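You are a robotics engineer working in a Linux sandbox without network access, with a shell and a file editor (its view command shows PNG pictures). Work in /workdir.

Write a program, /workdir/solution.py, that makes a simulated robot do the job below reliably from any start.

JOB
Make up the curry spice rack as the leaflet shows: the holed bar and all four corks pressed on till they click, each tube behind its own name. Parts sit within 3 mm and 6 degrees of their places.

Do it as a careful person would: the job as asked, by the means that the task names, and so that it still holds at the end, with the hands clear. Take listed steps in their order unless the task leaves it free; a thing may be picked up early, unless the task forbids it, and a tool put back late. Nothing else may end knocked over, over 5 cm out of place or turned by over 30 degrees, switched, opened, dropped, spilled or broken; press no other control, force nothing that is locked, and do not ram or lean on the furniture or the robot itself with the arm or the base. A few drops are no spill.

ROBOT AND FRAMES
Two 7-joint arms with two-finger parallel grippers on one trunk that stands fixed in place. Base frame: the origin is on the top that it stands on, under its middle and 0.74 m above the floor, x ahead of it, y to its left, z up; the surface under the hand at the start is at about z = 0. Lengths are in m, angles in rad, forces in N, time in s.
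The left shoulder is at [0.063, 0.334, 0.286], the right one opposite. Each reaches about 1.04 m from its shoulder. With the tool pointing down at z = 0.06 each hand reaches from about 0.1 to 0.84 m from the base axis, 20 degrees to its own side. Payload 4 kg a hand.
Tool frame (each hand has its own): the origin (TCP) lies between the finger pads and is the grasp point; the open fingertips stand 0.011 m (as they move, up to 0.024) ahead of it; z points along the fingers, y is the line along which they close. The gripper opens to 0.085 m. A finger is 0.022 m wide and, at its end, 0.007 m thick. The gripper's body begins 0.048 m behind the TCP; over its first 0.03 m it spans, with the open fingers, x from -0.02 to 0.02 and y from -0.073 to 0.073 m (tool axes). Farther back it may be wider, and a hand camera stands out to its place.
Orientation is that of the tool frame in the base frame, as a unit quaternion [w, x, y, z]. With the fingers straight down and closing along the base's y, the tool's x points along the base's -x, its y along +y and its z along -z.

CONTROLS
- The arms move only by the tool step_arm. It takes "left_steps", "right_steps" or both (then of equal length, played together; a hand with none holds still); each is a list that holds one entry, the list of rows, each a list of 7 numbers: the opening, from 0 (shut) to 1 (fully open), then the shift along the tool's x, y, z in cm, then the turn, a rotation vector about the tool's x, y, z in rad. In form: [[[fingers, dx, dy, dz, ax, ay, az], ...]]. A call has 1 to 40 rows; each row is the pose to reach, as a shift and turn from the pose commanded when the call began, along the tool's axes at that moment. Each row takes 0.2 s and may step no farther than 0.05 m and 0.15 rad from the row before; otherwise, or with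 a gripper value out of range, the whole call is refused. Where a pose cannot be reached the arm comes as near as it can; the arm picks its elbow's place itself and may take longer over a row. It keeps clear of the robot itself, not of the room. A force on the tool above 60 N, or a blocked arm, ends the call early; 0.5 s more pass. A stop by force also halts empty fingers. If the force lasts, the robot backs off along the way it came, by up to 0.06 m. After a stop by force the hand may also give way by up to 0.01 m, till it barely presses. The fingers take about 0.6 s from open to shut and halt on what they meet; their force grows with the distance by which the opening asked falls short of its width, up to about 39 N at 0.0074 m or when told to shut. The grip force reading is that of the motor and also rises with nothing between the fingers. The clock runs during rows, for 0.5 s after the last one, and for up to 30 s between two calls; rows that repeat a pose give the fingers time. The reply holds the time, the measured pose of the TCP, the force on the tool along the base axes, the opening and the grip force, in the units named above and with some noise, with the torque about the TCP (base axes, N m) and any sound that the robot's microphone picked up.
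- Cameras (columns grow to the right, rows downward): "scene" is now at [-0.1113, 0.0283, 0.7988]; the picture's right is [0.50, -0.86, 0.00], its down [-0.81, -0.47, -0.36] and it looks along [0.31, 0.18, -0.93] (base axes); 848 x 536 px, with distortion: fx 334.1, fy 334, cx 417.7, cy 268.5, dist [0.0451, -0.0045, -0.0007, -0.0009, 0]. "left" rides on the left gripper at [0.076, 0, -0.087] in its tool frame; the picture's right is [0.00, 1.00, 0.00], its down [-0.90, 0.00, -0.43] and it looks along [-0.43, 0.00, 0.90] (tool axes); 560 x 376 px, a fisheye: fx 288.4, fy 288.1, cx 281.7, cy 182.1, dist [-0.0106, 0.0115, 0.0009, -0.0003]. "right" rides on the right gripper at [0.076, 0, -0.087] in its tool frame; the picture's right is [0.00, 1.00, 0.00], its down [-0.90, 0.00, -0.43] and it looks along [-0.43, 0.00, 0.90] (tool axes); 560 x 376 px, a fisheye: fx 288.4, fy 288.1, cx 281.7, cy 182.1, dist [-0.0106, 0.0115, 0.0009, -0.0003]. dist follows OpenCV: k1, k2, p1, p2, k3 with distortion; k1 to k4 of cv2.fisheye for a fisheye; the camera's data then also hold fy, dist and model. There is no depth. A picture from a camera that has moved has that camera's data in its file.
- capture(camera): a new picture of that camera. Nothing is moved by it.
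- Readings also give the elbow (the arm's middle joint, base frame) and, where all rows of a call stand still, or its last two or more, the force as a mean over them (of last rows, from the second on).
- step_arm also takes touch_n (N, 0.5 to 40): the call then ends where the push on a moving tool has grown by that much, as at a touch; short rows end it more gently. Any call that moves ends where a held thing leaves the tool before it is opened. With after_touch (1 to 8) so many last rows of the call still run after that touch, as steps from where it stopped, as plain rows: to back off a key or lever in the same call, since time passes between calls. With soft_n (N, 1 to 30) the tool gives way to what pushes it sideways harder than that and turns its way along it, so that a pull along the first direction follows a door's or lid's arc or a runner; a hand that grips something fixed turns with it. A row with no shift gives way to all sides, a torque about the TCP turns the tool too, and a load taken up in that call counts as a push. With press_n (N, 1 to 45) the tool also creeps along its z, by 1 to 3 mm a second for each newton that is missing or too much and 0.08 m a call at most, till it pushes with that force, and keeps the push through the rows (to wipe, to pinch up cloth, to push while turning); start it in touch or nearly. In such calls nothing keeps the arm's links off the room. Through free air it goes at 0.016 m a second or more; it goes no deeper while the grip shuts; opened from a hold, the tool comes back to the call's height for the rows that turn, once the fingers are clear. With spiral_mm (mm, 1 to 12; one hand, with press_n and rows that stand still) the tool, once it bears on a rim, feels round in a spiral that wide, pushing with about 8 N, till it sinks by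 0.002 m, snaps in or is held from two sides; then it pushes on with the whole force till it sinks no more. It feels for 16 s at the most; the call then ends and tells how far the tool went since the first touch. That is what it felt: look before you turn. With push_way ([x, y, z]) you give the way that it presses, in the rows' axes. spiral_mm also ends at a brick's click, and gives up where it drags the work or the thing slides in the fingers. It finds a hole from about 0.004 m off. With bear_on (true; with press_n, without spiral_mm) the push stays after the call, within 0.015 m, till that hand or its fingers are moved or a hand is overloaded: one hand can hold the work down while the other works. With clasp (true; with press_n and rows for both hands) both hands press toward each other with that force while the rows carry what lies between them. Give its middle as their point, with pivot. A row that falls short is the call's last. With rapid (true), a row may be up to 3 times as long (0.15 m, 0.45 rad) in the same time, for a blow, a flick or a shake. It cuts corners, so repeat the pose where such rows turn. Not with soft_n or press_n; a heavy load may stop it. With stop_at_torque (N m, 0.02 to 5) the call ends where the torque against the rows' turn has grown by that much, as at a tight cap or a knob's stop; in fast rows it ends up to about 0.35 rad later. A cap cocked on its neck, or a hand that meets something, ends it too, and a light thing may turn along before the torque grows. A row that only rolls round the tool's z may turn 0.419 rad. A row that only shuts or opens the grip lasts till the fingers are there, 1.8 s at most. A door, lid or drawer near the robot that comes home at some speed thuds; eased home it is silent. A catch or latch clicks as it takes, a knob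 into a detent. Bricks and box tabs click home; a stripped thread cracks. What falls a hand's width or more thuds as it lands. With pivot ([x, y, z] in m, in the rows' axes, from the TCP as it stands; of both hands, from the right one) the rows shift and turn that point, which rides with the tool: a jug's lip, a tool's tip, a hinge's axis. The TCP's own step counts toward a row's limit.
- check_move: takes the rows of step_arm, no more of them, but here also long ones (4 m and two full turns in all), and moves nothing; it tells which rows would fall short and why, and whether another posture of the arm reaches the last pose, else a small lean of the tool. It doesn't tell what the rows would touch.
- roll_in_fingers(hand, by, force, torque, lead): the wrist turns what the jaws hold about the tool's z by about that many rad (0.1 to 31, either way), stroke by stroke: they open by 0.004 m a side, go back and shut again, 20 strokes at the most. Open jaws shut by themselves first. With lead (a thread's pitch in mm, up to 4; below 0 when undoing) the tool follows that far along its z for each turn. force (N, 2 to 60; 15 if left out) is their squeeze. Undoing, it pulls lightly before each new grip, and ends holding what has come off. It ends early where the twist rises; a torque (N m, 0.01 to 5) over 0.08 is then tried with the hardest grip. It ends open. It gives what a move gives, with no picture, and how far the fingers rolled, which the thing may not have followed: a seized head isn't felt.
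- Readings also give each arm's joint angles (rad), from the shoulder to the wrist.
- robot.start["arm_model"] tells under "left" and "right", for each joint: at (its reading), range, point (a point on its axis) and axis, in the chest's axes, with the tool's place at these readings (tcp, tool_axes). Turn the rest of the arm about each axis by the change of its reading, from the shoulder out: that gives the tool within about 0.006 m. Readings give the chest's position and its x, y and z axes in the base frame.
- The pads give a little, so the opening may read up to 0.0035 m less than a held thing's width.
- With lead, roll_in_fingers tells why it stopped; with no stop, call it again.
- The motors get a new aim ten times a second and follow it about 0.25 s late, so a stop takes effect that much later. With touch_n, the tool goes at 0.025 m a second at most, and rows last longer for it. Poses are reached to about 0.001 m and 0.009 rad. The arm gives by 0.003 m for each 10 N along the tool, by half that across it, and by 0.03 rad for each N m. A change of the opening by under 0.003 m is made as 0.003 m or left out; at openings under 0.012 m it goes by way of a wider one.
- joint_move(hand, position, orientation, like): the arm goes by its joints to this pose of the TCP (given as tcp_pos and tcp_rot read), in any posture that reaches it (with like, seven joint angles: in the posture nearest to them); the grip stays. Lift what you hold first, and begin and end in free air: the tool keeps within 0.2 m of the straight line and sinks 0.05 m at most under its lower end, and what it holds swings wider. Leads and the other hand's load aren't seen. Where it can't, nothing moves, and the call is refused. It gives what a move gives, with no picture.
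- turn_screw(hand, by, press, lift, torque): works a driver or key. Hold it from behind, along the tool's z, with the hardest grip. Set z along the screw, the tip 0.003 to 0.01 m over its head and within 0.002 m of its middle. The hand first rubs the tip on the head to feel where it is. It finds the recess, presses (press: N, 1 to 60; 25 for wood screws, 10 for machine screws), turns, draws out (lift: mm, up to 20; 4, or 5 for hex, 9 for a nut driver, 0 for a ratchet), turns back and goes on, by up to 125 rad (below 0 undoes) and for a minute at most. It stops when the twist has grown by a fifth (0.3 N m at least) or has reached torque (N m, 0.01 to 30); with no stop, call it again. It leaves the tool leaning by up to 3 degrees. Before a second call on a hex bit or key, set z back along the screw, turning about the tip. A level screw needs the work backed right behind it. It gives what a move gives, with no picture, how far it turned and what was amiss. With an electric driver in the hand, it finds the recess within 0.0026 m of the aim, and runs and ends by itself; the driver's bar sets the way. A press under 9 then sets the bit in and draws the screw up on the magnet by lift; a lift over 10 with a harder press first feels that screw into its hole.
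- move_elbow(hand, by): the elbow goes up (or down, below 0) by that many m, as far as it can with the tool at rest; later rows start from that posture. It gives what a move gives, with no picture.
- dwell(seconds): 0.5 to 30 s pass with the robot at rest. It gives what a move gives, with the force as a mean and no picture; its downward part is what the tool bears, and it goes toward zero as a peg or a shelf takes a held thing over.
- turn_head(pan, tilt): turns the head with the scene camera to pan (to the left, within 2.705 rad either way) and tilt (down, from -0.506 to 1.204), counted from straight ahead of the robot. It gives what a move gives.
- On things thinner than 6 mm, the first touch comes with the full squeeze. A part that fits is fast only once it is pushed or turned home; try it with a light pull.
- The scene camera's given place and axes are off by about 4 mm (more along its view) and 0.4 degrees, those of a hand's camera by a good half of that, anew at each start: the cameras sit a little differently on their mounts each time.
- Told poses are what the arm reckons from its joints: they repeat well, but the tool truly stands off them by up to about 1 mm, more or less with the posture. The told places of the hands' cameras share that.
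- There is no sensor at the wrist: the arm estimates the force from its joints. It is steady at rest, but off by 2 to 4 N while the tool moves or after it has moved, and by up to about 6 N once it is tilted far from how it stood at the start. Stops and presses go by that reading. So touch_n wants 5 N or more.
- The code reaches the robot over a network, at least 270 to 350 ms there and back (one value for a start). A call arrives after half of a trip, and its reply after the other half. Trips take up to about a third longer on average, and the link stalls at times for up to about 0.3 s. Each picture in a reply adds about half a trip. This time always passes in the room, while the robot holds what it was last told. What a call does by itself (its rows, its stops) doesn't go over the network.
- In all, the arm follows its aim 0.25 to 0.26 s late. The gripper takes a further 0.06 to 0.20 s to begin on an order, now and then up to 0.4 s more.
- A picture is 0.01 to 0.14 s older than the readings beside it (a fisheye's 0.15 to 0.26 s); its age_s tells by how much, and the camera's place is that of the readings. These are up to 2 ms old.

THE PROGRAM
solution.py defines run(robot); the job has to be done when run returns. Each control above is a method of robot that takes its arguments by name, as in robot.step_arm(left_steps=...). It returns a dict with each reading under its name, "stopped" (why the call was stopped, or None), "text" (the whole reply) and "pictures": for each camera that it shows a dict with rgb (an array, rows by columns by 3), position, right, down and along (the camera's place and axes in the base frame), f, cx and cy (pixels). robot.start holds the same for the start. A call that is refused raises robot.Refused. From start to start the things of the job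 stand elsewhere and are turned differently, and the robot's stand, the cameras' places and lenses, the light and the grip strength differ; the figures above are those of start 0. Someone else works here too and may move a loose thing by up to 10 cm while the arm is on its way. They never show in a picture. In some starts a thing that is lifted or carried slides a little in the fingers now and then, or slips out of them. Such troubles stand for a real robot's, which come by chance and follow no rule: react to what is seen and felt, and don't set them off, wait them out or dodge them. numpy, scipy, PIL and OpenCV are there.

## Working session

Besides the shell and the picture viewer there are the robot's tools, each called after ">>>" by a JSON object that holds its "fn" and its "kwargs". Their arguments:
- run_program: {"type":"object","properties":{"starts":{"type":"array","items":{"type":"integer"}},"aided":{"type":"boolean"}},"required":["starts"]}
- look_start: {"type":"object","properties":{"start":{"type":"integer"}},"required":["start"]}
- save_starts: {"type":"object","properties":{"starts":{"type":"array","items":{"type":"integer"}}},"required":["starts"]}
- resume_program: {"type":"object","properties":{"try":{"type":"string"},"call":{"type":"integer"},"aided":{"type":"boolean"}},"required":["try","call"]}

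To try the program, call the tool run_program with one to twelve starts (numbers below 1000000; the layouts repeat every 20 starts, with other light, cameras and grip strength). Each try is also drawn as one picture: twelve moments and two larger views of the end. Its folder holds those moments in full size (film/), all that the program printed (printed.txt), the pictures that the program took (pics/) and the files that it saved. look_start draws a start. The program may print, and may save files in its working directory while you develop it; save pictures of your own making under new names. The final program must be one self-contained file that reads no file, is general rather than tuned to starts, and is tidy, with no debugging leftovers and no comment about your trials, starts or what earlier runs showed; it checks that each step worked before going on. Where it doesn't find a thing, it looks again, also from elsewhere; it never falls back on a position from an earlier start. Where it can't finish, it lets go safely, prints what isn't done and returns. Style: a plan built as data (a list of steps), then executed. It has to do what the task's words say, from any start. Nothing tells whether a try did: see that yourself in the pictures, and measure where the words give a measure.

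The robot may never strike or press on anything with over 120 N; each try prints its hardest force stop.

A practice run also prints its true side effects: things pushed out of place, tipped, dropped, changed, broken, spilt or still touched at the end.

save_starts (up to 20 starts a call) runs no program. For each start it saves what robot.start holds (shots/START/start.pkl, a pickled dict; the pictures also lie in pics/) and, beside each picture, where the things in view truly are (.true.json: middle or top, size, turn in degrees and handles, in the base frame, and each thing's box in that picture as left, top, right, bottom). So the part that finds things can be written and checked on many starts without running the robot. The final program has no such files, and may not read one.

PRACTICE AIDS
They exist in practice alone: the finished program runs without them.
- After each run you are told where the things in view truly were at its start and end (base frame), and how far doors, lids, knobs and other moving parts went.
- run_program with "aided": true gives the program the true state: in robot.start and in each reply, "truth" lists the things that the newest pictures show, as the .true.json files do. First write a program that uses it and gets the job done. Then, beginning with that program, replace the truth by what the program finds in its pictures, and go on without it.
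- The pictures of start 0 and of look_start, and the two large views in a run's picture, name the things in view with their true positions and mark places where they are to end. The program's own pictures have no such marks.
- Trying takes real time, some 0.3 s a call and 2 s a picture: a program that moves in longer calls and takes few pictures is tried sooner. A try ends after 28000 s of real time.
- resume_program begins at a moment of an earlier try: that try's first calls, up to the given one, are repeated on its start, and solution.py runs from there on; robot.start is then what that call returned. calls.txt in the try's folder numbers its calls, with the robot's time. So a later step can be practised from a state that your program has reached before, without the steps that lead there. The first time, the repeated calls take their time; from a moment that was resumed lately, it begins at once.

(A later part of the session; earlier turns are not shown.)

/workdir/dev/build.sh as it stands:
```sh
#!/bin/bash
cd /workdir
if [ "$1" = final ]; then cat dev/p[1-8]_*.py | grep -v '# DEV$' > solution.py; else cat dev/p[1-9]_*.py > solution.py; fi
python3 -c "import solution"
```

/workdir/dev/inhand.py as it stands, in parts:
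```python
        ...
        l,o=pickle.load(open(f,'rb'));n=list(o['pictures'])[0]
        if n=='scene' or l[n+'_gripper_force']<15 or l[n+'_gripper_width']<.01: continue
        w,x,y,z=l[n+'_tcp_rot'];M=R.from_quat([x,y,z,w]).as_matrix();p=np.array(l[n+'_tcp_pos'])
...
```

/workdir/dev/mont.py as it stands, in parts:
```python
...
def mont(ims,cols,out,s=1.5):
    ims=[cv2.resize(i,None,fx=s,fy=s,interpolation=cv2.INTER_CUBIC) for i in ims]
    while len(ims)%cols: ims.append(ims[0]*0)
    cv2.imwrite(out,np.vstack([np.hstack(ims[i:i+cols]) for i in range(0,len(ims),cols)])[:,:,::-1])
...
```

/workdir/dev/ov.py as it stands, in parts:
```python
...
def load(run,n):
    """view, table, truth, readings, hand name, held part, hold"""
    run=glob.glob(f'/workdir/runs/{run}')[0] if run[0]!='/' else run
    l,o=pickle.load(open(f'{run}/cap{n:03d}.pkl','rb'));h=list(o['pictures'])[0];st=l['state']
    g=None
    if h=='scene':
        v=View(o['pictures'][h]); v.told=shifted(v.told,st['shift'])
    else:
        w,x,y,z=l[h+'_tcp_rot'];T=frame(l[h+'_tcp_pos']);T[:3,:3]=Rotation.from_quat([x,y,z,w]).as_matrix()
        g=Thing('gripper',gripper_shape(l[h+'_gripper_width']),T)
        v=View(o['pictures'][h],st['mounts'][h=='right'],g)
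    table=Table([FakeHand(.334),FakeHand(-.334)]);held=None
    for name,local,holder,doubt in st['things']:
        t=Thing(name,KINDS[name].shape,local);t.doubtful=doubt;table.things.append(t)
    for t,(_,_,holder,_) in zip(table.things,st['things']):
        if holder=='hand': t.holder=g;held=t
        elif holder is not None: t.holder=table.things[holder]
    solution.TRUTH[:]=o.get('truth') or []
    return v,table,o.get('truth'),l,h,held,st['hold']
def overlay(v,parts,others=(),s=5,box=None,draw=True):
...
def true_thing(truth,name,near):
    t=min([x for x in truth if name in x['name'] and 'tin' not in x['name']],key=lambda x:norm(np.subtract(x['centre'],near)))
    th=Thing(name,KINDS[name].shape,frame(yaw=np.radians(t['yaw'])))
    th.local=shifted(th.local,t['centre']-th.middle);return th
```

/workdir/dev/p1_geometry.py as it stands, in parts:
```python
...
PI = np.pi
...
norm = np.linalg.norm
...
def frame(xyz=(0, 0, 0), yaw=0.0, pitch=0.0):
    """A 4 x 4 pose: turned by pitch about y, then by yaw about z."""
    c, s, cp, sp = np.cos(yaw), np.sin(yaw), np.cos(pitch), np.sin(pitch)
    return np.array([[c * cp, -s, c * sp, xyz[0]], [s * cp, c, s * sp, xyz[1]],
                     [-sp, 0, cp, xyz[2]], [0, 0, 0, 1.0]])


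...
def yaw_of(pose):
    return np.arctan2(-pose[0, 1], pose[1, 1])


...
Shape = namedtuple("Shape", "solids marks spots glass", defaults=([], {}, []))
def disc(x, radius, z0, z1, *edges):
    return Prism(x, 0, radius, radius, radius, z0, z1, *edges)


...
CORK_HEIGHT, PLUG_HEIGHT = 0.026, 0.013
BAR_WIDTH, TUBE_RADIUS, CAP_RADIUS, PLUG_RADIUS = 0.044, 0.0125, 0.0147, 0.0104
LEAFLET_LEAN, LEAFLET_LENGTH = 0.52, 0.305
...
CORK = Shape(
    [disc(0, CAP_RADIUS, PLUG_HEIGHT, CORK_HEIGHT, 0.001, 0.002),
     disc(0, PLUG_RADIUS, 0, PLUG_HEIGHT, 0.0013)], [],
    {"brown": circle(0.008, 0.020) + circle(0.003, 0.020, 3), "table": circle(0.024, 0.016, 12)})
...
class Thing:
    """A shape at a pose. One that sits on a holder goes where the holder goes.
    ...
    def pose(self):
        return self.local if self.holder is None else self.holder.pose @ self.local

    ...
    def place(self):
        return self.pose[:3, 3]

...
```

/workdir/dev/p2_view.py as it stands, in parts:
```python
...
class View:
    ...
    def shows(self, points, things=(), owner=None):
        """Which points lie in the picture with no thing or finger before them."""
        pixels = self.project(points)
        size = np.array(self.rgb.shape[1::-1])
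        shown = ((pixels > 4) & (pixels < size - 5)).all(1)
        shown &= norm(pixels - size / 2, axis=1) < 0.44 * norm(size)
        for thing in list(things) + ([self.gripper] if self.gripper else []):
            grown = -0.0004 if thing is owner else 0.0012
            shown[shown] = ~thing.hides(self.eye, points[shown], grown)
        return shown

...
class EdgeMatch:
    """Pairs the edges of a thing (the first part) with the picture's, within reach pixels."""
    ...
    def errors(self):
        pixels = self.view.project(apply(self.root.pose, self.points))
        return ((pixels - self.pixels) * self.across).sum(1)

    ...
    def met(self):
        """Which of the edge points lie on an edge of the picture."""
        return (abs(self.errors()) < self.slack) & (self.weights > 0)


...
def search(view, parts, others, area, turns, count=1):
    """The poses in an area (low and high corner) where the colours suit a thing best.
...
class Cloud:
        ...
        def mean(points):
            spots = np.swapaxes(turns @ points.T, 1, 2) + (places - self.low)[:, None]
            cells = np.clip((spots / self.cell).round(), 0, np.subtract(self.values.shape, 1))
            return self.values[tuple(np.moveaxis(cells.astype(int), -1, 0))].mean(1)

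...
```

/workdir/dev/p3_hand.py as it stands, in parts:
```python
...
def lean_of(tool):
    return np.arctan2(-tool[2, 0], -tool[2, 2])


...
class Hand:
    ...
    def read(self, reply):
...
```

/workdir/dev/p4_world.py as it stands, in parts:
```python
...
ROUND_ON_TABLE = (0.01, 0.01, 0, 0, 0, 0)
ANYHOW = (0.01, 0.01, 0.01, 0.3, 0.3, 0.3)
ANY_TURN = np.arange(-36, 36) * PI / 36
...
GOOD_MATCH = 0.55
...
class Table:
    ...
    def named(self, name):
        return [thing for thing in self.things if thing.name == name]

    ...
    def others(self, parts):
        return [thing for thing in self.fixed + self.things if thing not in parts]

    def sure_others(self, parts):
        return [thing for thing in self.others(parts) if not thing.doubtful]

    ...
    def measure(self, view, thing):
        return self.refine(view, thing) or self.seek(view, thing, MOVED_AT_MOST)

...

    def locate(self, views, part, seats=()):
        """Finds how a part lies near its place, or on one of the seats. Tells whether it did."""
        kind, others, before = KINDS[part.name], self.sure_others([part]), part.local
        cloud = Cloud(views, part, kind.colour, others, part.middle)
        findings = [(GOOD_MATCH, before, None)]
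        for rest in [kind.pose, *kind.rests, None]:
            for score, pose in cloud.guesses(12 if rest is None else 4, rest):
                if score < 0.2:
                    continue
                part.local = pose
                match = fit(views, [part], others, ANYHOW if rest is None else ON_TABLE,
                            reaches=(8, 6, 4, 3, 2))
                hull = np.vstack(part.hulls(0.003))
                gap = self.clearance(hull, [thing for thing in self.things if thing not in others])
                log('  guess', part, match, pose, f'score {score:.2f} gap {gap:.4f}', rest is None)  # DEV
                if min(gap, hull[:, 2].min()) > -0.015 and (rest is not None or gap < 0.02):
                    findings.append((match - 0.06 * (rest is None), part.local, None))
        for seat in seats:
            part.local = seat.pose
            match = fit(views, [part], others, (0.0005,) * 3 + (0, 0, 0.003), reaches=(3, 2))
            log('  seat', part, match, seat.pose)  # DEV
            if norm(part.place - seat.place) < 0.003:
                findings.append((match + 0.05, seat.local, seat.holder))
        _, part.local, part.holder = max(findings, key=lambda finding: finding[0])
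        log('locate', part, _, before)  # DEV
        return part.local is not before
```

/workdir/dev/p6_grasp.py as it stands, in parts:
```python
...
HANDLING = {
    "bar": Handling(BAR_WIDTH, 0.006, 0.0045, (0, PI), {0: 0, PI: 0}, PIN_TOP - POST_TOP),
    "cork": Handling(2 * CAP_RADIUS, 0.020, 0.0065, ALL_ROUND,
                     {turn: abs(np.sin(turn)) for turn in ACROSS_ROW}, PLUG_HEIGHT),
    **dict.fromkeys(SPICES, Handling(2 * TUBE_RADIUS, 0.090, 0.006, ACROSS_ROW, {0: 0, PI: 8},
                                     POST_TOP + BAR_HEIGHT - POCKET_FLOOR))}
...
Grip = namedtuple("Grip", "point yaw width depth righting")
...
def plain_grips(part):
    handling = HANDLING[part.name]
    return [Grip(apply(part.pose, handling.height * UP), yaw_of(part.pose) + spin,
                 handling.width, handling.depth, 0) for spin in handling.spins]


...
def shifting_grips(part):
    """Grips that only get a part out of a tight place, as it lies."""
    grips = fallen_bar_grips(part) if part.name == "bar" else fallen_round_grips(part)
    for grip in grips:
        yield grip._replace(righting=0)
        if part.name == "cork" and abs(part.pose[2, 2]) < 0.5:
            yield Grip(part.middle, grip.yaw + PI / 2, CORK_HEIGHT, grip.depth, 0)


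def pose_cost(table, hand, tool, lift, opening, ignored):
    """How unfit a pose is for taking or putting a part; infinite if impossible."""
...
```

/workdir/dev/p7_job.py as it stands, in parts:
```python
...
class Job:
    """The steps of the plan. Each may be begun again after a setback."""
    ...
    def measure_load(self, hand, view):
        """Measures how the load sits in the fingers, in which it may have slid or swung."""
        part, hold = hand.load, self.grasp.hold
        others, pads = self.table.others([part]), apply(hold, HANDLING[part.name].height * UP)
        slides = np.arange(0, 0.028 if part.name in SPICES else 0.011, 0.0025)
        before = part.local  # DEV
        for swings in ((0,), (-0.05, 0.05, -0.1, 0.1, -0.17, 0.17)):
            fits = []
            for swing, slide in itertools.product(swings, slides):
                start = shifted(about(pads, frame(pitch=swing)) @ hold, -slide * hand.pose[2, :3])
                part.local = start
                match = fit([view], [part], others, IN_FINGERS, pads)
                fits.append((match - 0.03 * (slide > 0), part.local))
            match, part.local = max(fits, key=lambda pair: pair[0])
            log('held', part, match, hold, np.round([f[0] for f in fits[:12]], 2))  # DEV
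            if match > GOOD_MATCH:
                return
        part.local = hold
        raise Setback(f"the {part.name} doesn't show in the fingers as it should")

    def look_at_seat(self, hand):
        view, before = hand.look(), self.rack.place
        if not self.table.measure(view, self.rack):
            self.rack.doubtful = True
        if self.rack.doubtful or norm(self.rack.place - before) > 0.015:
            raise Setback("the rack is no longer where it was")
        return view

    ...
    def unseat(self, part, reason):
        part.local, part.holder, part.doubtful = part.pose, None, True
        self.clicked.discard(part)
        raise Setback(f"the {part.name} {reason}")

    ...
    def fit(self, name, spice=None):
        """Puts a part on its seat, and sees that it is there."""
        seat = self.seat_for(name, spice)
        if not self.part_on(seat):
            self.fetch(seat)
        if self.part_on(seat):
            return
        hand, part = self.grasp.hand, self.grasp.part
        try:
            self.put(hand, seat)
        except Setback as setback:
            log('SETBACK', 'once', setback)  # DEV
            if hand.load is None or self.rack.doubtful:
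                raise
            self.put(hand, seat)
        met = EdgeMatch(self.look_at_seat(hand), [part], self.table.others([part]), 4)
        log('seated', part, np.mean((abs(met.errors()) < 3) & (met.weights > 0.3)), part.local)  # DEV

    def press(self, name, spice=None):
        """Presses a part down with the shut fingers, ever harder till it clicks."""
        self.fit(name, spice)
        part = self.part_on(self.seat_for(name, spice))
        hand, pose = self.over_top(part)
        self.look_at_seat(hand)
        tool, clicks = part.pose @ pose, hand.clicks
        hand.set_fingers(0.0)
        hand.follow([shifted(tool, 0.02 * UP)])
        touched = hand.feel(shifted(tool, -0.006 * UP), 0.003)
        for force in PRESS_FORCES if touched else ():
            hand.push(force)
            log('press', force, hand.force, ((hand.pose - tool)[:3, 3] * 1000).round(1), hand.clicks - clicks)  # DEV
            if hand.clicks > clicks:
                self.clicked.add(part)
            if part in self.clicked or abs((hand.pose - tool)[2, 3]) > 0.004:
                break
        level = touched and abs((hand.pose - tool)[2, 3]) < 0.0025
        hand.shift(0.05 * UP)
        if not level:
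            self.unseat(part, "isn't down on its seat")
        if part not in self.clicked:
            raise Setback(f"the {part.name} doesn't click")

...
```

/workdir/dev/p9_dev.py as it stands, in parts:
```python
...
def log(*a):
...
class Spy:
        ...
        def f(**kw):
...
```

View /tmp/m.png

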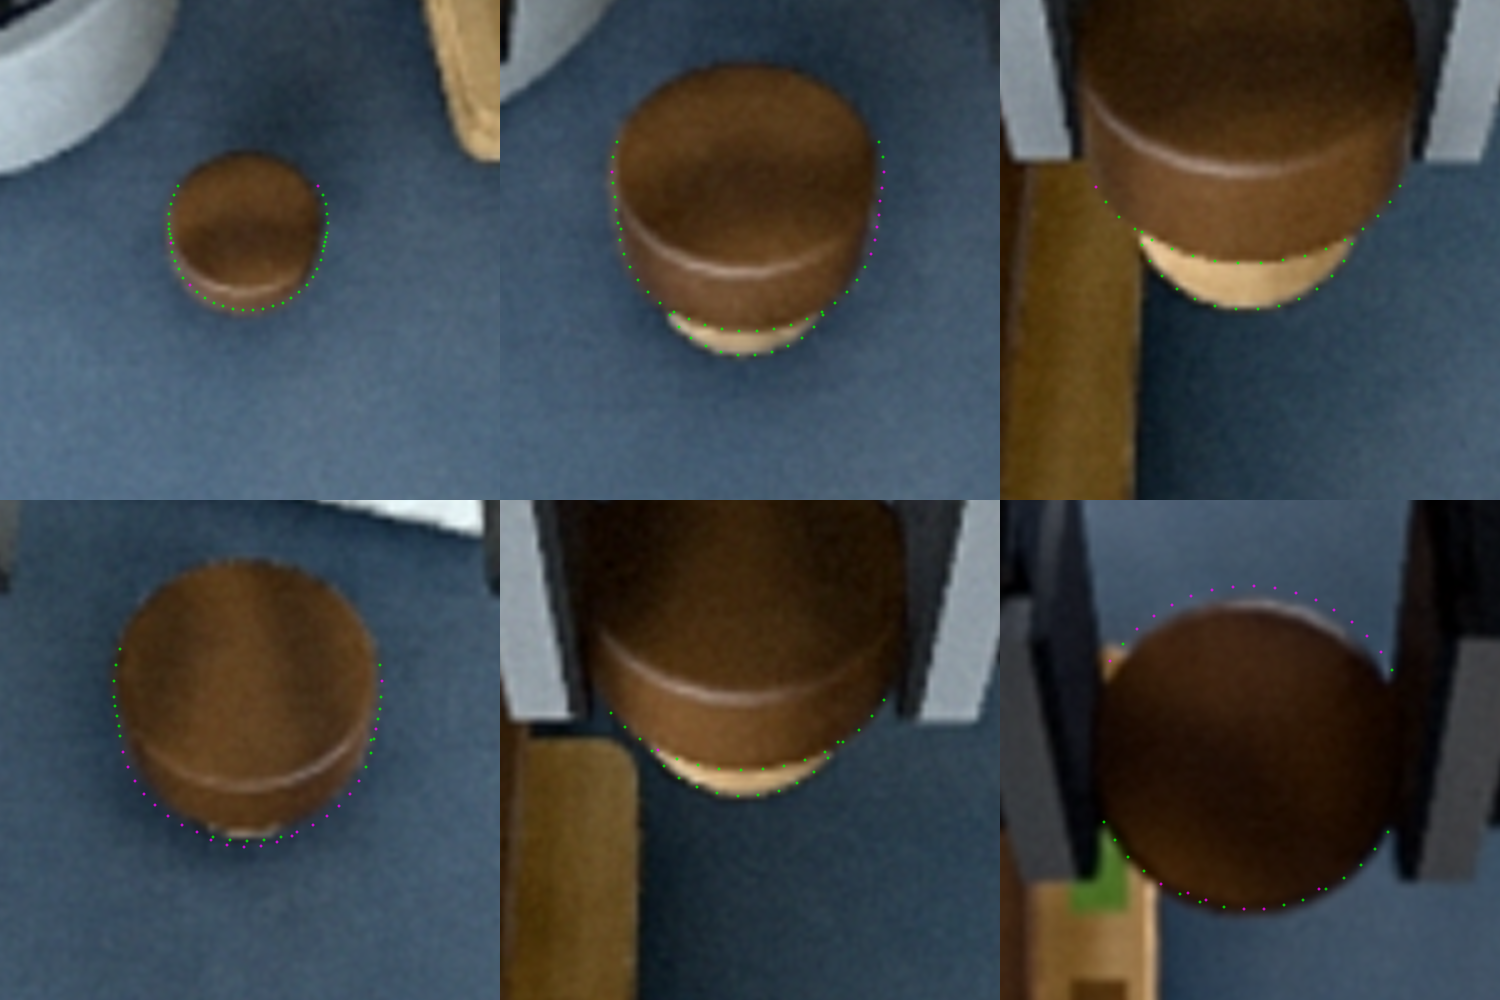

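```bash
cd /workdir; sed -i 's/grown = -0.0004 if thing is owner else 0.0012/grown = -0.0008 if thing is owner else 0.0012/' dev/p2_view.py; dev/build.sh; cat > dev/t_held.py <<'E'
import sys;sys.path.append('/workdir/dev')
from ov import *
import types
solution.log=lambda *a:None
from multiprocessing import Pool
def one(f):
    run,n=f[:-11],int(f[-7:-4])
    v,table,truth,l,h,held,hold=load(run,n)
    if held is None or h=='scene': return
    job=Job.__new__(Job);job.table=table;job.grasp=types.SimpleNamespace(hold=hold)
    hand=types.SimpleNamespace(load=held,pose=v.gripper.pose)
    q=[]
    solution.log=lambda *a:q.append(a[2])
    try: job.measure_load(hand,v)
    except Setback as e: return f'{run[-10:]} {n} {e}'
    t=true_thing(truth,held.name,held.middle)
    R=frame(yaw=yaw_of(v.gripper.pose))[:3,:3]
    e=R.T@(held.middle-t.middle)*1000
    e0=R.T@(Thing('',held.shape,v.gripper.pose@hold).middle-t.middle)*1000
    rack=table.named('rack')[0];table.measure(v,rack);tr=[x for x in truth if 'rack' in x['name']][0]
    er=R.T@(rack.place-(*tr['centre'][:2],0))*1000
    return f'{run[-10:]} {n} {h[0]} {held.name[:4]} q={q[-1]:.2f} err {e.round(1)} prior {e0.round(1)} rack {er[:2].round(1)} lean {lean_of(v.gripper.pose):.2f}'
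if __name__=='__main__':
    fs=sorted(sum([glob.glob(f'/workdir/runs/{a}*/cap*.pkl') for a in sys.argv[2:]],[]))
    for r in Pool(4).map(one,fs):
        if r and re.search(sys.argv[1],r): print(r)
E
nproc; OMP_NUM_THREADS=1 python3 dev/t_held.py cork 010
```

```text
2
010_start1 177 r cork q=0.80 err [ 2.5  0.3 -2.9] prior [ 1.8 -0.2 -0. ] rack [0.3 1.1] lean -0.00
010_start1 179 r cork q=0.81 err [ 2.4  0.3 -3. ] prior [ 1.6  0.1 -0.5] rack [0.2 1.2] lean -0.00
010_start1 216 r cork q=0.80 err [ 0.4  0.5 -1. ] prior [ 0.3 -0.3  0. ] rack [-0.1  1.4] lean -0.00
010_start1 218 r cork q=0.77 err [ 0.   0.8 -0.5] prior [-0.3  0.4  0.3] rack [0.3 1. ] lean -0.00
010_start1 248 r cork q=0.83 err [-0.   1.2 -0.2] prior [-0.5  0.6  0.2] rack [-0.1  1.3] lean -0.00
010_start1 250 r cork q=0.83 err [-0.1  0.4  0.4] prior [-1.1 -0.3  0.3] rack [0.7 1.9] lean -0.00
010_start1 279 l cork q=0.75 err [ 0.2 -0.1 -0.4] prior [-0.3  0.5  0.4] rack [-0.5 -0.4] lean 0.17
010_start1 281 l cork q=0.77 err [ 0.6  0.  -0.1] prior [0.2 0.5 0.1] rack [-0.2 -0.2] lean 0.17
010_start4 190 l cork q=0.89 err [ 0.4  0.6 -1.2] prior [ 0.2  0.5 -0.2] rack [ 0.  -0.3] lean 0.00
010_start4 192 l cork q=0.91 err [ 0.5  0.  -1. ] prior [ 0.3 -0.  -0.4] rack [ 0.1 -0.1] lean -0.00
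010_start4 222 l cork q=0.87 err [ 0.3 -0.1 -0.7] prior [-0.1 -0.4 -0. ] rack [ 0.1 -0.3] lean -0.00
010_start4 224 l cork q=0.88 err [ 0.7  0.5 -0.7] prior [ 0.4  0.5 -0.5] rack [0.2 0.1] lean -0.00
010_start4 253 r cork q=0.83 err [ 2.1  0.2 -2.6] prior [ 1.  -0.1 -0.3] rack [0.2 0.3] lean 0.00
010_start4 255 r cork q=0.86 err [ 1.6  0.1 -0.4] prior [ 1.1  0.2 -0.2] rack [0.5 0.4] lean 0.00
010_start4 285 l cork q=0.89 err [ 6.6 -0.2 -9. ] prior [6.7 0.  0.5] rack [-0.2  0.2] lean 0.17
010_start4 287 l cork q=0.86 err [ 7.6  0.1 -9.5] prior [ 7.4 -0.2 -0.2] rack [0.2 0.2] lean 0.17
010_start9 179 r cork q=0.78 err [0.4 0.6 0.2] prior [-0.1  0.8  0.2] rack [-0.8 -0.2] lean 0.00
010_start9 181 r cork q=0.76 err [-0.4  0.4 -0.3] prior [-1.   1.  -0.5] rack [-1.3  0.5] lean -0.01
010_start9 186 r cork q=0.77 err [ 0.  -0.2 -0.9] prior [-0.3 -0.1 -0.3] rack [-1.3  0.1] lean -0.01
010_start9 191 r cork q=0.79 err [ 0.2  0.5 -1. ] prior [-0.1  0.6 -0.2] rack [-1.4  0.1] lean -0.01
010_start9 219 l cork q=0.76 err [ 2.   0.  -0.8] prior [ 1.6  0.2 -0. ] rack [0.7 0.4] lean -0.00
010_start9 221 l cork q=0.74 err [ 1.9  0.2 -1.2] prior [ 1.5  0.3 -0.7] rack [0.9 0.6] lean -0.00
010_start9 249 r cork q=0.81 err [ 0.8  0.8 -1.8] prior [0.2 0.3 0.1] rack [-1.1 -0.3] lean -0.00
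010_start9 251 r cork q=0.83 err [ 1.3  1.1 -3. ] prior [ 0.2  0.6 -0.9] rack [-0.8 -0.1] lean -0.01
010_start9 256 r cork q=0.81 err [ 1.1  0.4 -2.4] prior [-0.1  0.2  0.1] rack [-1.  -0.4] lean -0.01
010_start9 261 r cork q=0.84 err [ 1.6  0.4 -2.5] prior [ 0.5  0.1 -0. ] rack [-0.9 -0.1] lean 0.00
010_start9 291 r cork q=0.77 err [-0.9 -0.  -0.8] prior [-0.7  0.1 -0.2] rack [-1.4  0.2] lean -0.51
010_start9 293 r cork q=0.75 err [-0.3 -0.2 -0.6] prior [-0.1 -0.6 -0.2] rack [-1.6  0.7] lean -0.51
010_start9 295 r cork q=0.78 err [-0.3  0.1 -0.2] prior [-0.2 -0.   0.3] rack [-1.2  0.6] lean -0.51
010_start9 297 r cork q=0.80 err [-0.2 -0.3 -0.5] prior [-0.2 -0.3 -0.1] rack [-1.1 -0.1] lean -0.51
010_start9 302 r cork q=0.82 err [-0.7  0.6 -5.1] prior [-0.9  0.2 -0.3] rack [-1.   0.3] lean -0.51
010_start9 307 r cork q=0.79 err [-0.6  0.8 -5.7] prior [-0.3  0.3 -0.4] rack [-1.3  0.8] lean -0.51
```

```bash
cd /workdir; cat > dev/t_cork.py <<'E'
import sys;sys.path.append('/workdir/dev')
from ov import *
solution.log=lambda *a:None
S=[]
for f in sorted(glob.glob('/workdir/runs/010*/cap*.pkl')):
    run,n=f[:-11],int(f[-7:-4])
    l,o=pickle.load(open(f,'rb'))
    if 'scene' in o['pictures']: continue
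    h=list(o['pictures'])[0]
    c=[t for t in o['truth'] if 'cork' in t['name'] and norm(np.subtract(t['centre'],l[h+'_tcp_pos']))<.08 and t['centre'][2]<.02]
    if not c or l[h+'_gripper_force']>10 or l[h+'_gripper_width']>.05: continue
    v,table,truth,l,h,held,hold=load(run,n)
    c=true_thing(truth,'cork',v.gripper.place);p=c.place.copy()
    q=fit([v],[c],[],ROUND_ON_TABLE)
    R=frame(yaw=yaw_of(v.gripper.pose))[:3,:3]
    print(run[-10:],n,h,round(q,2),(R.T@(c.place-p)*1000).round(1),round(lean_of(v.gripper.pose),2))
    S.append(overlay(v,[c],box=(76,76)))
mont(S,4,'/tmp/m.png',1)
E
python3 dev/t_cork.py
```

```text
010_start1 170 right 0.95 [1.7 1.7 0. ] 0.0
010_start1 209 right 0.96 [0.6 0.7 0. ] -0.0
010_start1 241 right 0.88 [-0.3  0.3  0. ] 0.0
010_start1 272 left 0.93 [ 0.2 -0.   0. ] 0.17
010_start4 183 left 0.94 [-0.2  0.2  0. ] -0.0
010_start4 215 left 0.89 [0.7 0.2 0. ] -0.0
010_start4 246 right 0.87 [ 0.6 -0.7  0. ] 0.0
010_start4 278 left 0.88 [0.  0.4 0. ] 0.17
010_start9 172 right 0.93 [ 0.  -0.2  0. ] -0.0
010_start9 212 left 0.76 [ 1.3 -0.9  0. ] -0.0
010_start9 242 right 0.88 [0.1 0.5 0. ] -0.0
010_start9 284 right 0.81 [0.1 1.1 0. ] -0.52
```

View /tmp/m.png

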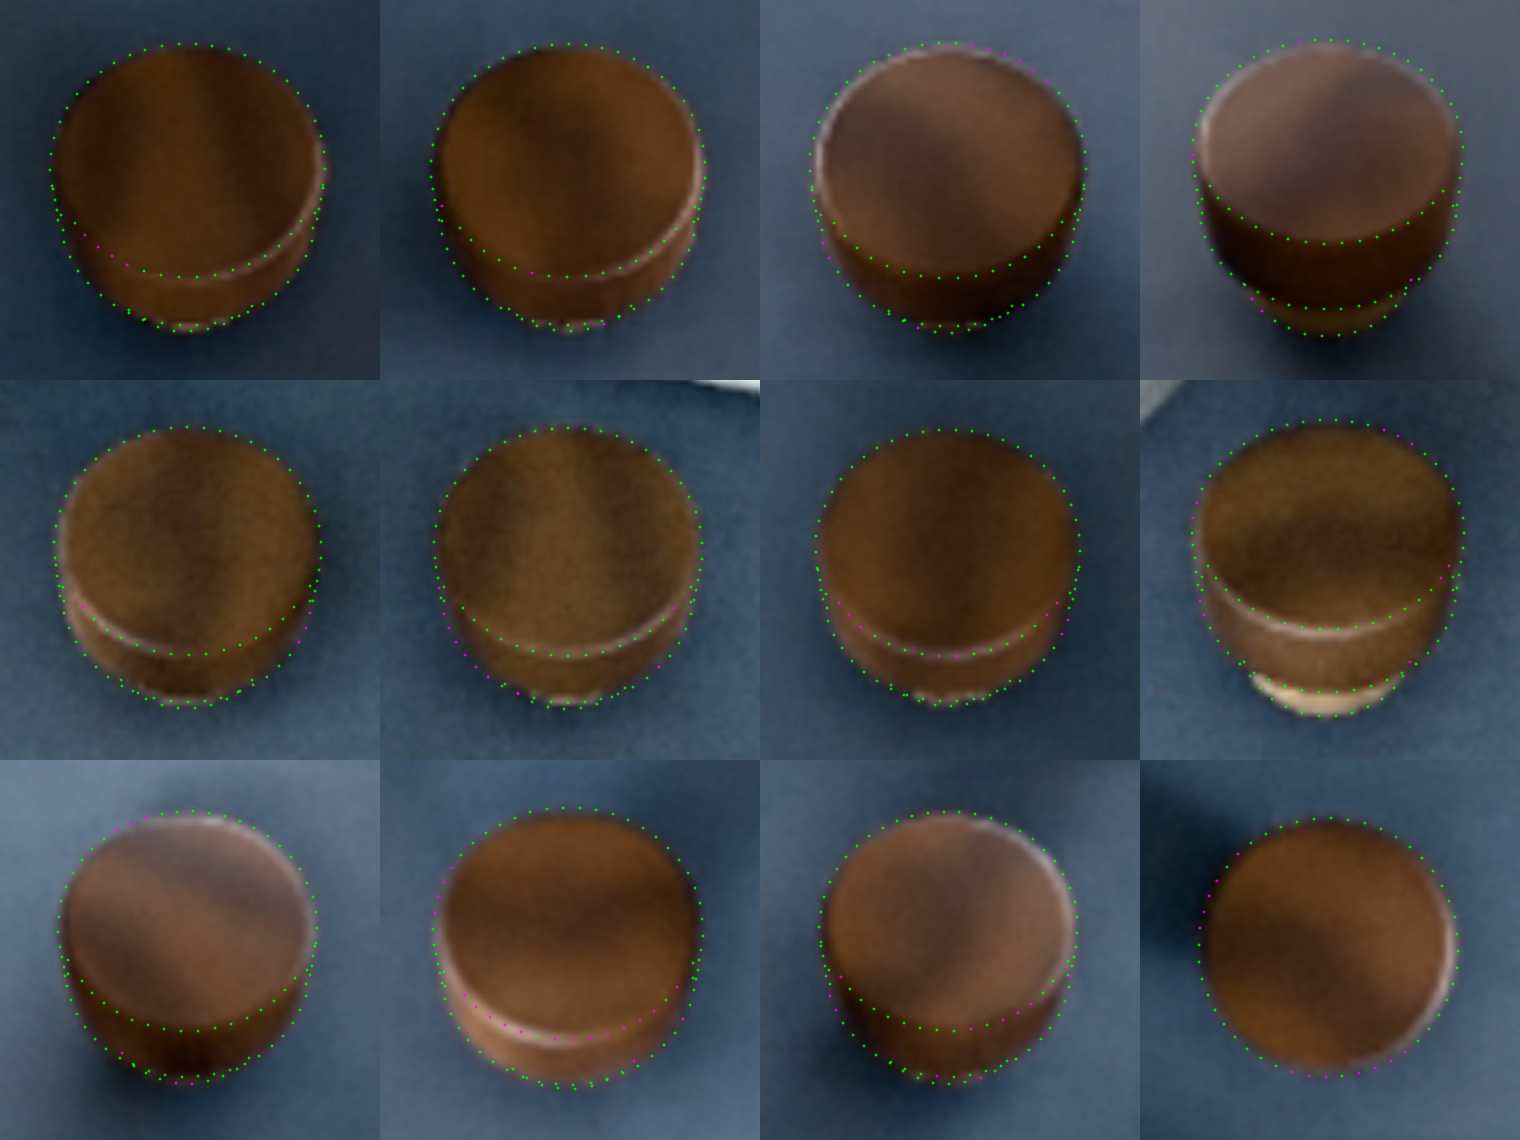

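```bash
cd /workdir; cat > dev/t_cork2.py <<'E'
import sys;sys.path.append('/workdir/dev')
from ov import *
solution.log=lambda *a:None
D=[]
for f in sorted(glob.glob('/workdir/runs/010*/cap*.pkl')):
    run,n=f[:-11],int(f[-7:-4])
    l,o=pickle.load(open(f,'rb'))
    if 'scene' in o['pictures']: continue
    h=list(o['pictures'])[0]
    c=[t for t in o['truth'] if 'cork' in t['name'] and norm(np.subtract(t['centre'],l[h+'_tcp_pos']))<.08 and (t['centre'][2]<.02 or t['centre'][2]>.15)]
    if not c or l[h+'_gripper_width']>.05: continue
    v,table,truth,l,h,held,hold=load(run,n)
    c=true_thing(truth,'cork',v.gripper.place)
    if held: c.local[2,3]=(v.gripper.pose@hold)[2,3]
    fit([v],[c],[],ROUND_ON_TABLE)
    D.append((v,c))
def shape(p):
    r,f0,f1,pr,pf,H,PH=np.array(p)/1000
    return Shape([disc(0,r,PH,H,f0,f1),disc(0,pr,0,PH,pf)],[],CORK.spots)
def cost(p):
    L=[];Q=[]
    for v,c in D:
        c.shape=shape(p);fit([v],[c],[],ROUND_ON_TABLE,reaches=(3,2))
        m=EdgeMatch(v,[c],[],3);e=m.errors()
        L.append((m.weights*np.log1p((e/.5)**2)).sum()/m.weights.sum());Q.append(m.met().mean())
    return np.mean(L),np.mean(Q)
p=np.array([14.7,1,2,10.4,1.3,26,13]);best=cost(p);print(len(D),best)
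for step in (1,.5):
  for it in range(2):
    for i,s in enumerate((.15,.5,.5,.2,.5)):
        for sg in (-1,1):
            while True:
                q=p.copy();q[i]+=sg*s*step
                if q[i]<0 or q[2]>2.3: break
                c=cost(q)
                if c[0]<best[0]: p,best=q,c
                else: break
    print(p,best)
E
time python3 dev/t_cork2.py
```

```text
44 (np.float64(0.8710063984995963), np.float64(0.8472758252000577))
[14.4  0.   2.  10.2  1.3 26.  13. ] (np.float64(0.6090571376979698), np.float64(0.8847268370470887))
[14.4  0.5  2.  10.2  1.3 26.  13. ] (np.float64(0.5996252598964896), np.float64(0.8846060770316284))
[14.4   0.25  2.25 10.2   1.3  26.   13.  ] (np.float64(0.5752230825084406), np.float64(0.8886224839393629))
[14.4   0.25  2.25 10.3   1.3  26.   13.  ] (np.float64(0.5746144208477043), np.float64(0.8911964886339551))
real	0m17.270s
user	0m17.011s
sys	0m0.439s
```

```bash
cd /workdir; sed -i 's/grown = -0.0008 if thing is owner/grown = -0.0009 if thing is owner/' dev/p2_view.py
sed -i 's/0.044, 0.0125, 0.0147, 0.0104/0.044, 0.0125, 0.0144, 0.0103/; s/PLUG_HEIGHT, CORK_HEIGHT, 0.001, 0.002)/PLUG_HEIGHT, CORK_HEIGHT, 0.0003, 0.0023)/' dev/p1_geometry.py; dev/build.sh
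python3 - <<'E'
s=open('/workdir/dev/t_held.py').read()
s=s.replace("q.append(a[2])","q.append(a)").replace("q={q[-1]:.2f}","q={q[-1][2]:.2f} {q[-1][4][:5]}").replace("Pool(4)","Pool(2)")
open('/workdir/dev/t_held.py','w').write(s)
E
OMP_NUM_THREADS=1 python3 dev/t_held.py . 010
```

```text
multiprocessing.pool.RemoteTraceback: 
"""
Traceback (most recent call last):
  File "/workdir/dev/t_held.py", line 22, in one
    return f'{run[-10:]} {n} {h[0]} {held.name[:4]} q={q[-1][2]:.2f} {q[-1][4][:5]} err {e.round(1)} prior {e0.round(1)} rack {er[:2].round(1)} lean {lean_of(v.gripper.pose):.2f}'
                                                                      ~~~~~^^^
IndexError: tuple index out of range
"""

The above exception was the direct cause of the following exception:

Traceback (most recent call last):
  File "/workdir/dev/t_held.py", line 25, in <module>
    for r in Pool(2).map(one,fs):
             ~~~~~~~~~~~^^^^^^^^
IndexError: tuple index out of range
```

```bash
cd /workdir; sed -i 's/lambda \*a:q.append(a)/lambda *a:a[0]=="held" and q.append(a)/' dev/t_held.py; OMP_NUM_THREADS=1 python3 dev/t_held.py 'cork|bar' 010 | cut -c10-
```

```text
1 59 l bar q=0.94 [0.94 0.9  0.89 0.35 0.35] err [-0.8  0.1 -1.1] prior [-0.7  0.6 -0.5] rack [-0.3 -0.2] lean 0.00
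1 61 l bar q=0.94 [0.94 0.89 0.88 0.35 0.32] err [-0.3  0.1 -0.5] prior [-0.1  0.3 -0.1] rack [-0.4  0.1] lean 0.00
1 177 r cork q=0.91 [0.91 0.86 0.77 0.64 0.34] err [ 1.3  0.3 -0.7] prior [ 1.8 -0.2 -0. ] rack [0.2 1.1] lean -0.00
1 179 r cork q=0.94 [0.94 0.91 0.68 0.63 0.03] err [ 1.1  0.3 -0.8] prior [ 1.6  0.1 -0.5] rack [0.2 1.2] lean -0.00
1 216 r cork q=0.94 [0.94 0.91 0.84 0.33 0.22] err [ 0.1  0.4 -0.3] prior [ 0.3 -0.3  0. ] rack [-0.2  1.4] lean -0.00
1 218 r cork q=0.91 [0.91 0.89 0.89 0.32 0.18] err [-0.3  0.7  0.2] prior [-0.3  0.4  0.3] rack [0.2 1. ] lean -0.00
1 248 r cork q=0.91 [0.91 0.88 0.88 0.08 0.23] err [-0.3  1.1  0.4] prior [-0.5  0.6  0.2] rack [-0.1  1.2] lean -0.00
1 250 r cork q=0.91 [0.91 0.89 0.24 0.27 0.28] err [-0.4  0.6  1.3] prior [-1.1 -0.3  0.3] rack [0.7 1.9] lean -0.00
1 279 l cork q=0.92 [0.92 0.87 0.86 0.12 0.2 ] err [ 0.  -0.  -0.1] prior [-0.3  0.5  0.4] rack [-0.6 -0.5] lean 0.17
1 281 l cork q=0.90 [0.9  0.86 0.84 0.12 0.21] err [ 0.6  0.1 -0. ] prior [0.2 0.5 0.1] rack [-0.3 -0.4] lean 0.17
4 60 r bar q=0.87 [0.87 0.84 0.85 0.87 0.38] err [ 0.3 -0.1  0.1] prior [ 0.9 -0.3  0.3] rack [ 0. -0.] lean 0.00
4 62 r bar q=0.87 [0.87 0.84 0.85 0.33 0.39] err [ 0.2 -0.2  0.2] prior [ 0.1 -0.2  0.2] rack [ 0.3 -0.3] lean 0.00
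4 190 l cork q=0.90 [0.9  0.87 0.87 0.76 0.24] err [ 0.1  0.6 -0.5] prior [ 0.2  0.5 -0.2] rack [ 0.  -0.3] lean 0.00
4 192 l cork q=0.92 [0.92 0.89 0.89 0.43 0.2 ] err [ 0.2  0.1 -0.4] prior [ 0.3 -0.  -0.4] rack [ 0.1 -0.1] lean -0.00
4 222 l cork q=0.92 [0.92 0.91 0.91 0.42 0.27] err [-0.1 -0.1  0. ] prior [-0.1 -0.4 -0. ] rack [ 0.1 -0.2] lean -0.00
4 224 l cork q=0.97 [0.97 0.94 0.91 0.36 0.29] err [0.3 0.6 0. ] prior [ 0.4  0.5 -0.5] rack [0.2 0.2] lean -0.00
4 253 r cork q=0.85 [0.85 0.79 0.77 0.11 0.35] err [ 1.  -0.2  0.2] prior [ 1.  -0.1 -0.3] rack [0.2 0.3] lean 0.00
4 255 r cork q=0.75 [0.75 0.74 0.72 0.38 0.39] err [ 1.4  0.2 -0.1] prior [ 1.1  0.2 -0.2] rack [0.5 0.3] lean 0.00
4 285 l cork q=0.73 [0.24 0.48 0.47 0.73 0.64] err [ 6.1 -0.  -8.2] prior [6.7 0.  0.5] rack [-0.2  0.3] lean 0.17
4 287 l cork q=0.63 [0.24 0.41 0.63 0.6  0.58] err [ 6.8  0.1 -7.9] prior [ 7.4 -0.2 -0.2] rack [0.3 0.3] lean 0.17
9 58 l bar q=0.98 [0.98 0.95 0.96 0.33 0.41] err [ 1.1 -0.3 -0.5] prior [ 0.7  0.1 -0.1] rack [ 0.7 -0.4] lean 0.00
9 60 l bar q=0.98 [0.98 0.94 0.94 0.38 0.39] err [ 1.2 -0.1 -1. ] prior [ 0.7 -0.  -0.5] rack [ 0.8 -0.4] lean 0.00
9 179 r cork q=0.82 [0.81 0.82 0.76 0.31 0.26] err [0.5 0.5 0.2] prior [-0.1  0.8  0.2] rack [-0.7 -0.2] lean 0.00
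9 181 r cork q=0.81 [0.81 0.78 0.74 0.08 0.28] err [-0.6  0.2  0.1] prior [-1.   1.  -0.5] rack [-1.3  0.5] lean -0.01
9 186 r cork q=0.85 [0.85 0.81 0.78 0.35 0.27] err [-0.3 -0.1 -0.3] prior [-0.3 -0.1 -0.3] rack [-1.3  0.1] lean -0.01
9 191 r cork q=0.84 [0.84 0.82 0.81 0.35 0.28] err [-0.1  0.4 -0.4] prior [-0.1  0.6 -0.2] rack [-1.4  0.1] lean -0.01
9 219 l cork q=0.92 [0.92 0.89 0.89 0.37 0.27] err [ 1.7  0.  -0.3] prior [ 1.6  0.2 -0. ] rack [0.7 0.4] lean -0.00
9 221 l cork q=0.89 [0.89 0.86 0.89 0.39 0.2 ] err [ 2.2  0.1 -1.6] prior [ 1.5  0.3 -0.7] rack [0.9 0.6] lean -0.00
9 249 r cork q=0.81 [0.81 0.81 0.75 0.3  0.3 ] err [ 0.7  0.5 -1.1] prior [0.2 0.3 0.1] rack [-1.1 -0.3] lean -0.00
9 251 r cork q=0.83 [0.83 0.8  0.7  0.37 0.29] err [ 0.3  0.7 -0.4] prior [ 0.2  0.6 -0.9] rack [-0.8 -0.1] lean -0.01
9 256 r cork q=0.86 [0.86 0.86 0.84 0.35 0.27] err [-0.1 -0.   0.3] prior [-0.1  0.2  0.1] rack [-1.  -0.4] lean -0.01
9 261 r cork q=0.87 [0.77 0.78 0.87 0.3  0.27] err [ 1.4  0.2 -2.1] prior [ 0.5  0.1 -0. ] rack [-0.9 -0.1] lean 0.00
9 291 r cork q=0.90 [0.87 0.9  0.77 0.55 0.53] err [-1.   0.1 -2.9] prior [-0.7  0.1 -0.2] rack [-1.5  0.3] lean -0.51
9 293 r cork q=0.81 [0.81 0.76 0.67 0.59 0.47] err [-0.4  0.1 -0.5] prior [-0.1 -0.6 -0.2] rack [-1.9  0.8] lean -0.51
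9 295 r cork q=0.86 [0.83 0.86 0.67 0.61 0.58] err [-0.5  0.3 -2.5] prior [-0.2 -0.   0.3] rack [-1.5  0.6] lean -0.51
9 297 r cork q=0.87 [0.87 0.86 0.74 0.59 0.54] err [-0.3 -0.2 -0.4] prior [-0.2 -0.3 -0.1] rack [-1.3 -0. ] lean -0.51
9 302 r cork q=0.84 [0.83 0.84 0.74 0.6  0.57] err [-0.9  0.5 -2.7] prior [-0.9  0.2 -0.3] rack [-1.3  0.4] lean -0.51
9 307 r cork q=0.78 [0.77 0.78 0.65 0.58 0.55] err [-0.8  0.8 -3.4] prior [-0.3  0.3 -0.4] rack [-1.6  0.8] lean -0.51
```

```bash
cd /workdir; python3 - <<'E'
import re
p='dev/p7_job.py';s=open(p).read()
s=s.replace("match - 0.03 * (slide > 0)","match - 0.1 * (slide > 0)")
s=s.replace("""            if match > GOOD_MATCH:
                return
        part.local = hold""","""            if match > GOOD_MATCH:
                return
        part.local = hold""")
s=s.replace("        before = part.local  # DEV\n","")
s=s.replace("""        met = EdgeMatch(self.look_at_seat(hand), [part], self.table.others([part]), 4)
        log('seated', part, np.mean((abs(met.errors()) < 3) & (met.weights > 0.3)), part.local)  # DEV
""","""        if not self.table.shows_seated([self.look_at_seat(hand)], part, seat):
            self.unseat(part, "doesn't show on its seat")
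""")
s=s.replace("""            if part in self.clicked or abs((hand.pose - tool)[2, 3]) > 0.004:
                break
""","""            if part in self.clicked or not -0.004 < (hand.pose - tool)[2, 3] < entry - 0.002:
                break
""")
s=s.replace("tool, clicks = part.pose @ pose, hand.clicks","tool, clicks, entry = part.pose @ pose, hand.clicks, HANDLING[name].entry")
open(p,'w').write(s)
p='dev/p4_world.py';s=open(p).read()
old=s[s.index("        for seat in seats:\n            part.local = seat.pose"):s.index("        _, part.local, part.holder = max(findings")]
s=s.replace(old,"""        findings += [(self.seated_match(views, part, seat) + 0.05, seat.local, seat.holder)
                     for seat in seats]
""")
s=s.replace("""    def locate(self, views""","""    def seated_match(self, views, part, seat):
        \"\"\"How well the pictures show the part on a seat.\"\"\"
        double = Thing(part.name, part.shape, seat.pose)
        match = fit(views, [double], self.sure_others([part]), ON_SEAT, reaches=(4, 3, 2))
        log('  seat', double, match, seat.pose)  # DEV
        return match * (norm(double.place - seat.place) < 0.004)

    def locate(self, views""")
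s=s.replace("ANYHOW = ","ON_SEAT = (0.0005, 0.0005, 0.0005, 0.003, 0.003, 0.003)\nANYHOW = ",1)
open(p,'w').write(s)
p='dev/p7_job.py';s=open(p).read()
s=s.replace("if not self.table.shows_seated([self.look_at_seat(hand)], part, seat):","if self.table.seated_match([self.look_at_seat(hand)], part, seat) < GOOD_MATCH:")
open(p,'w').write(s)
p='dev/p6_grasp.py';s=open(p).read()
s=s.replace("""            yield Grip(part.middle, grip.yaw + PI / 2, CORK_HEIGHT, grip.depth, 0)
""","""            yield Grip(part.middle, grip.yaw + PI / 2, CORK_HEIGHT, grip.depth, 0)
    if part.name == "cork" and part.pose[2, 2] > 0.7:
        yield from plain_grips(part)
""")
open(p,'w').write(s)
E
sed -i "s/^FAULTS = .*/FAULTS = {}/" dev/p9_dev.py; dev/build.sh
```

```text
(no output)
```

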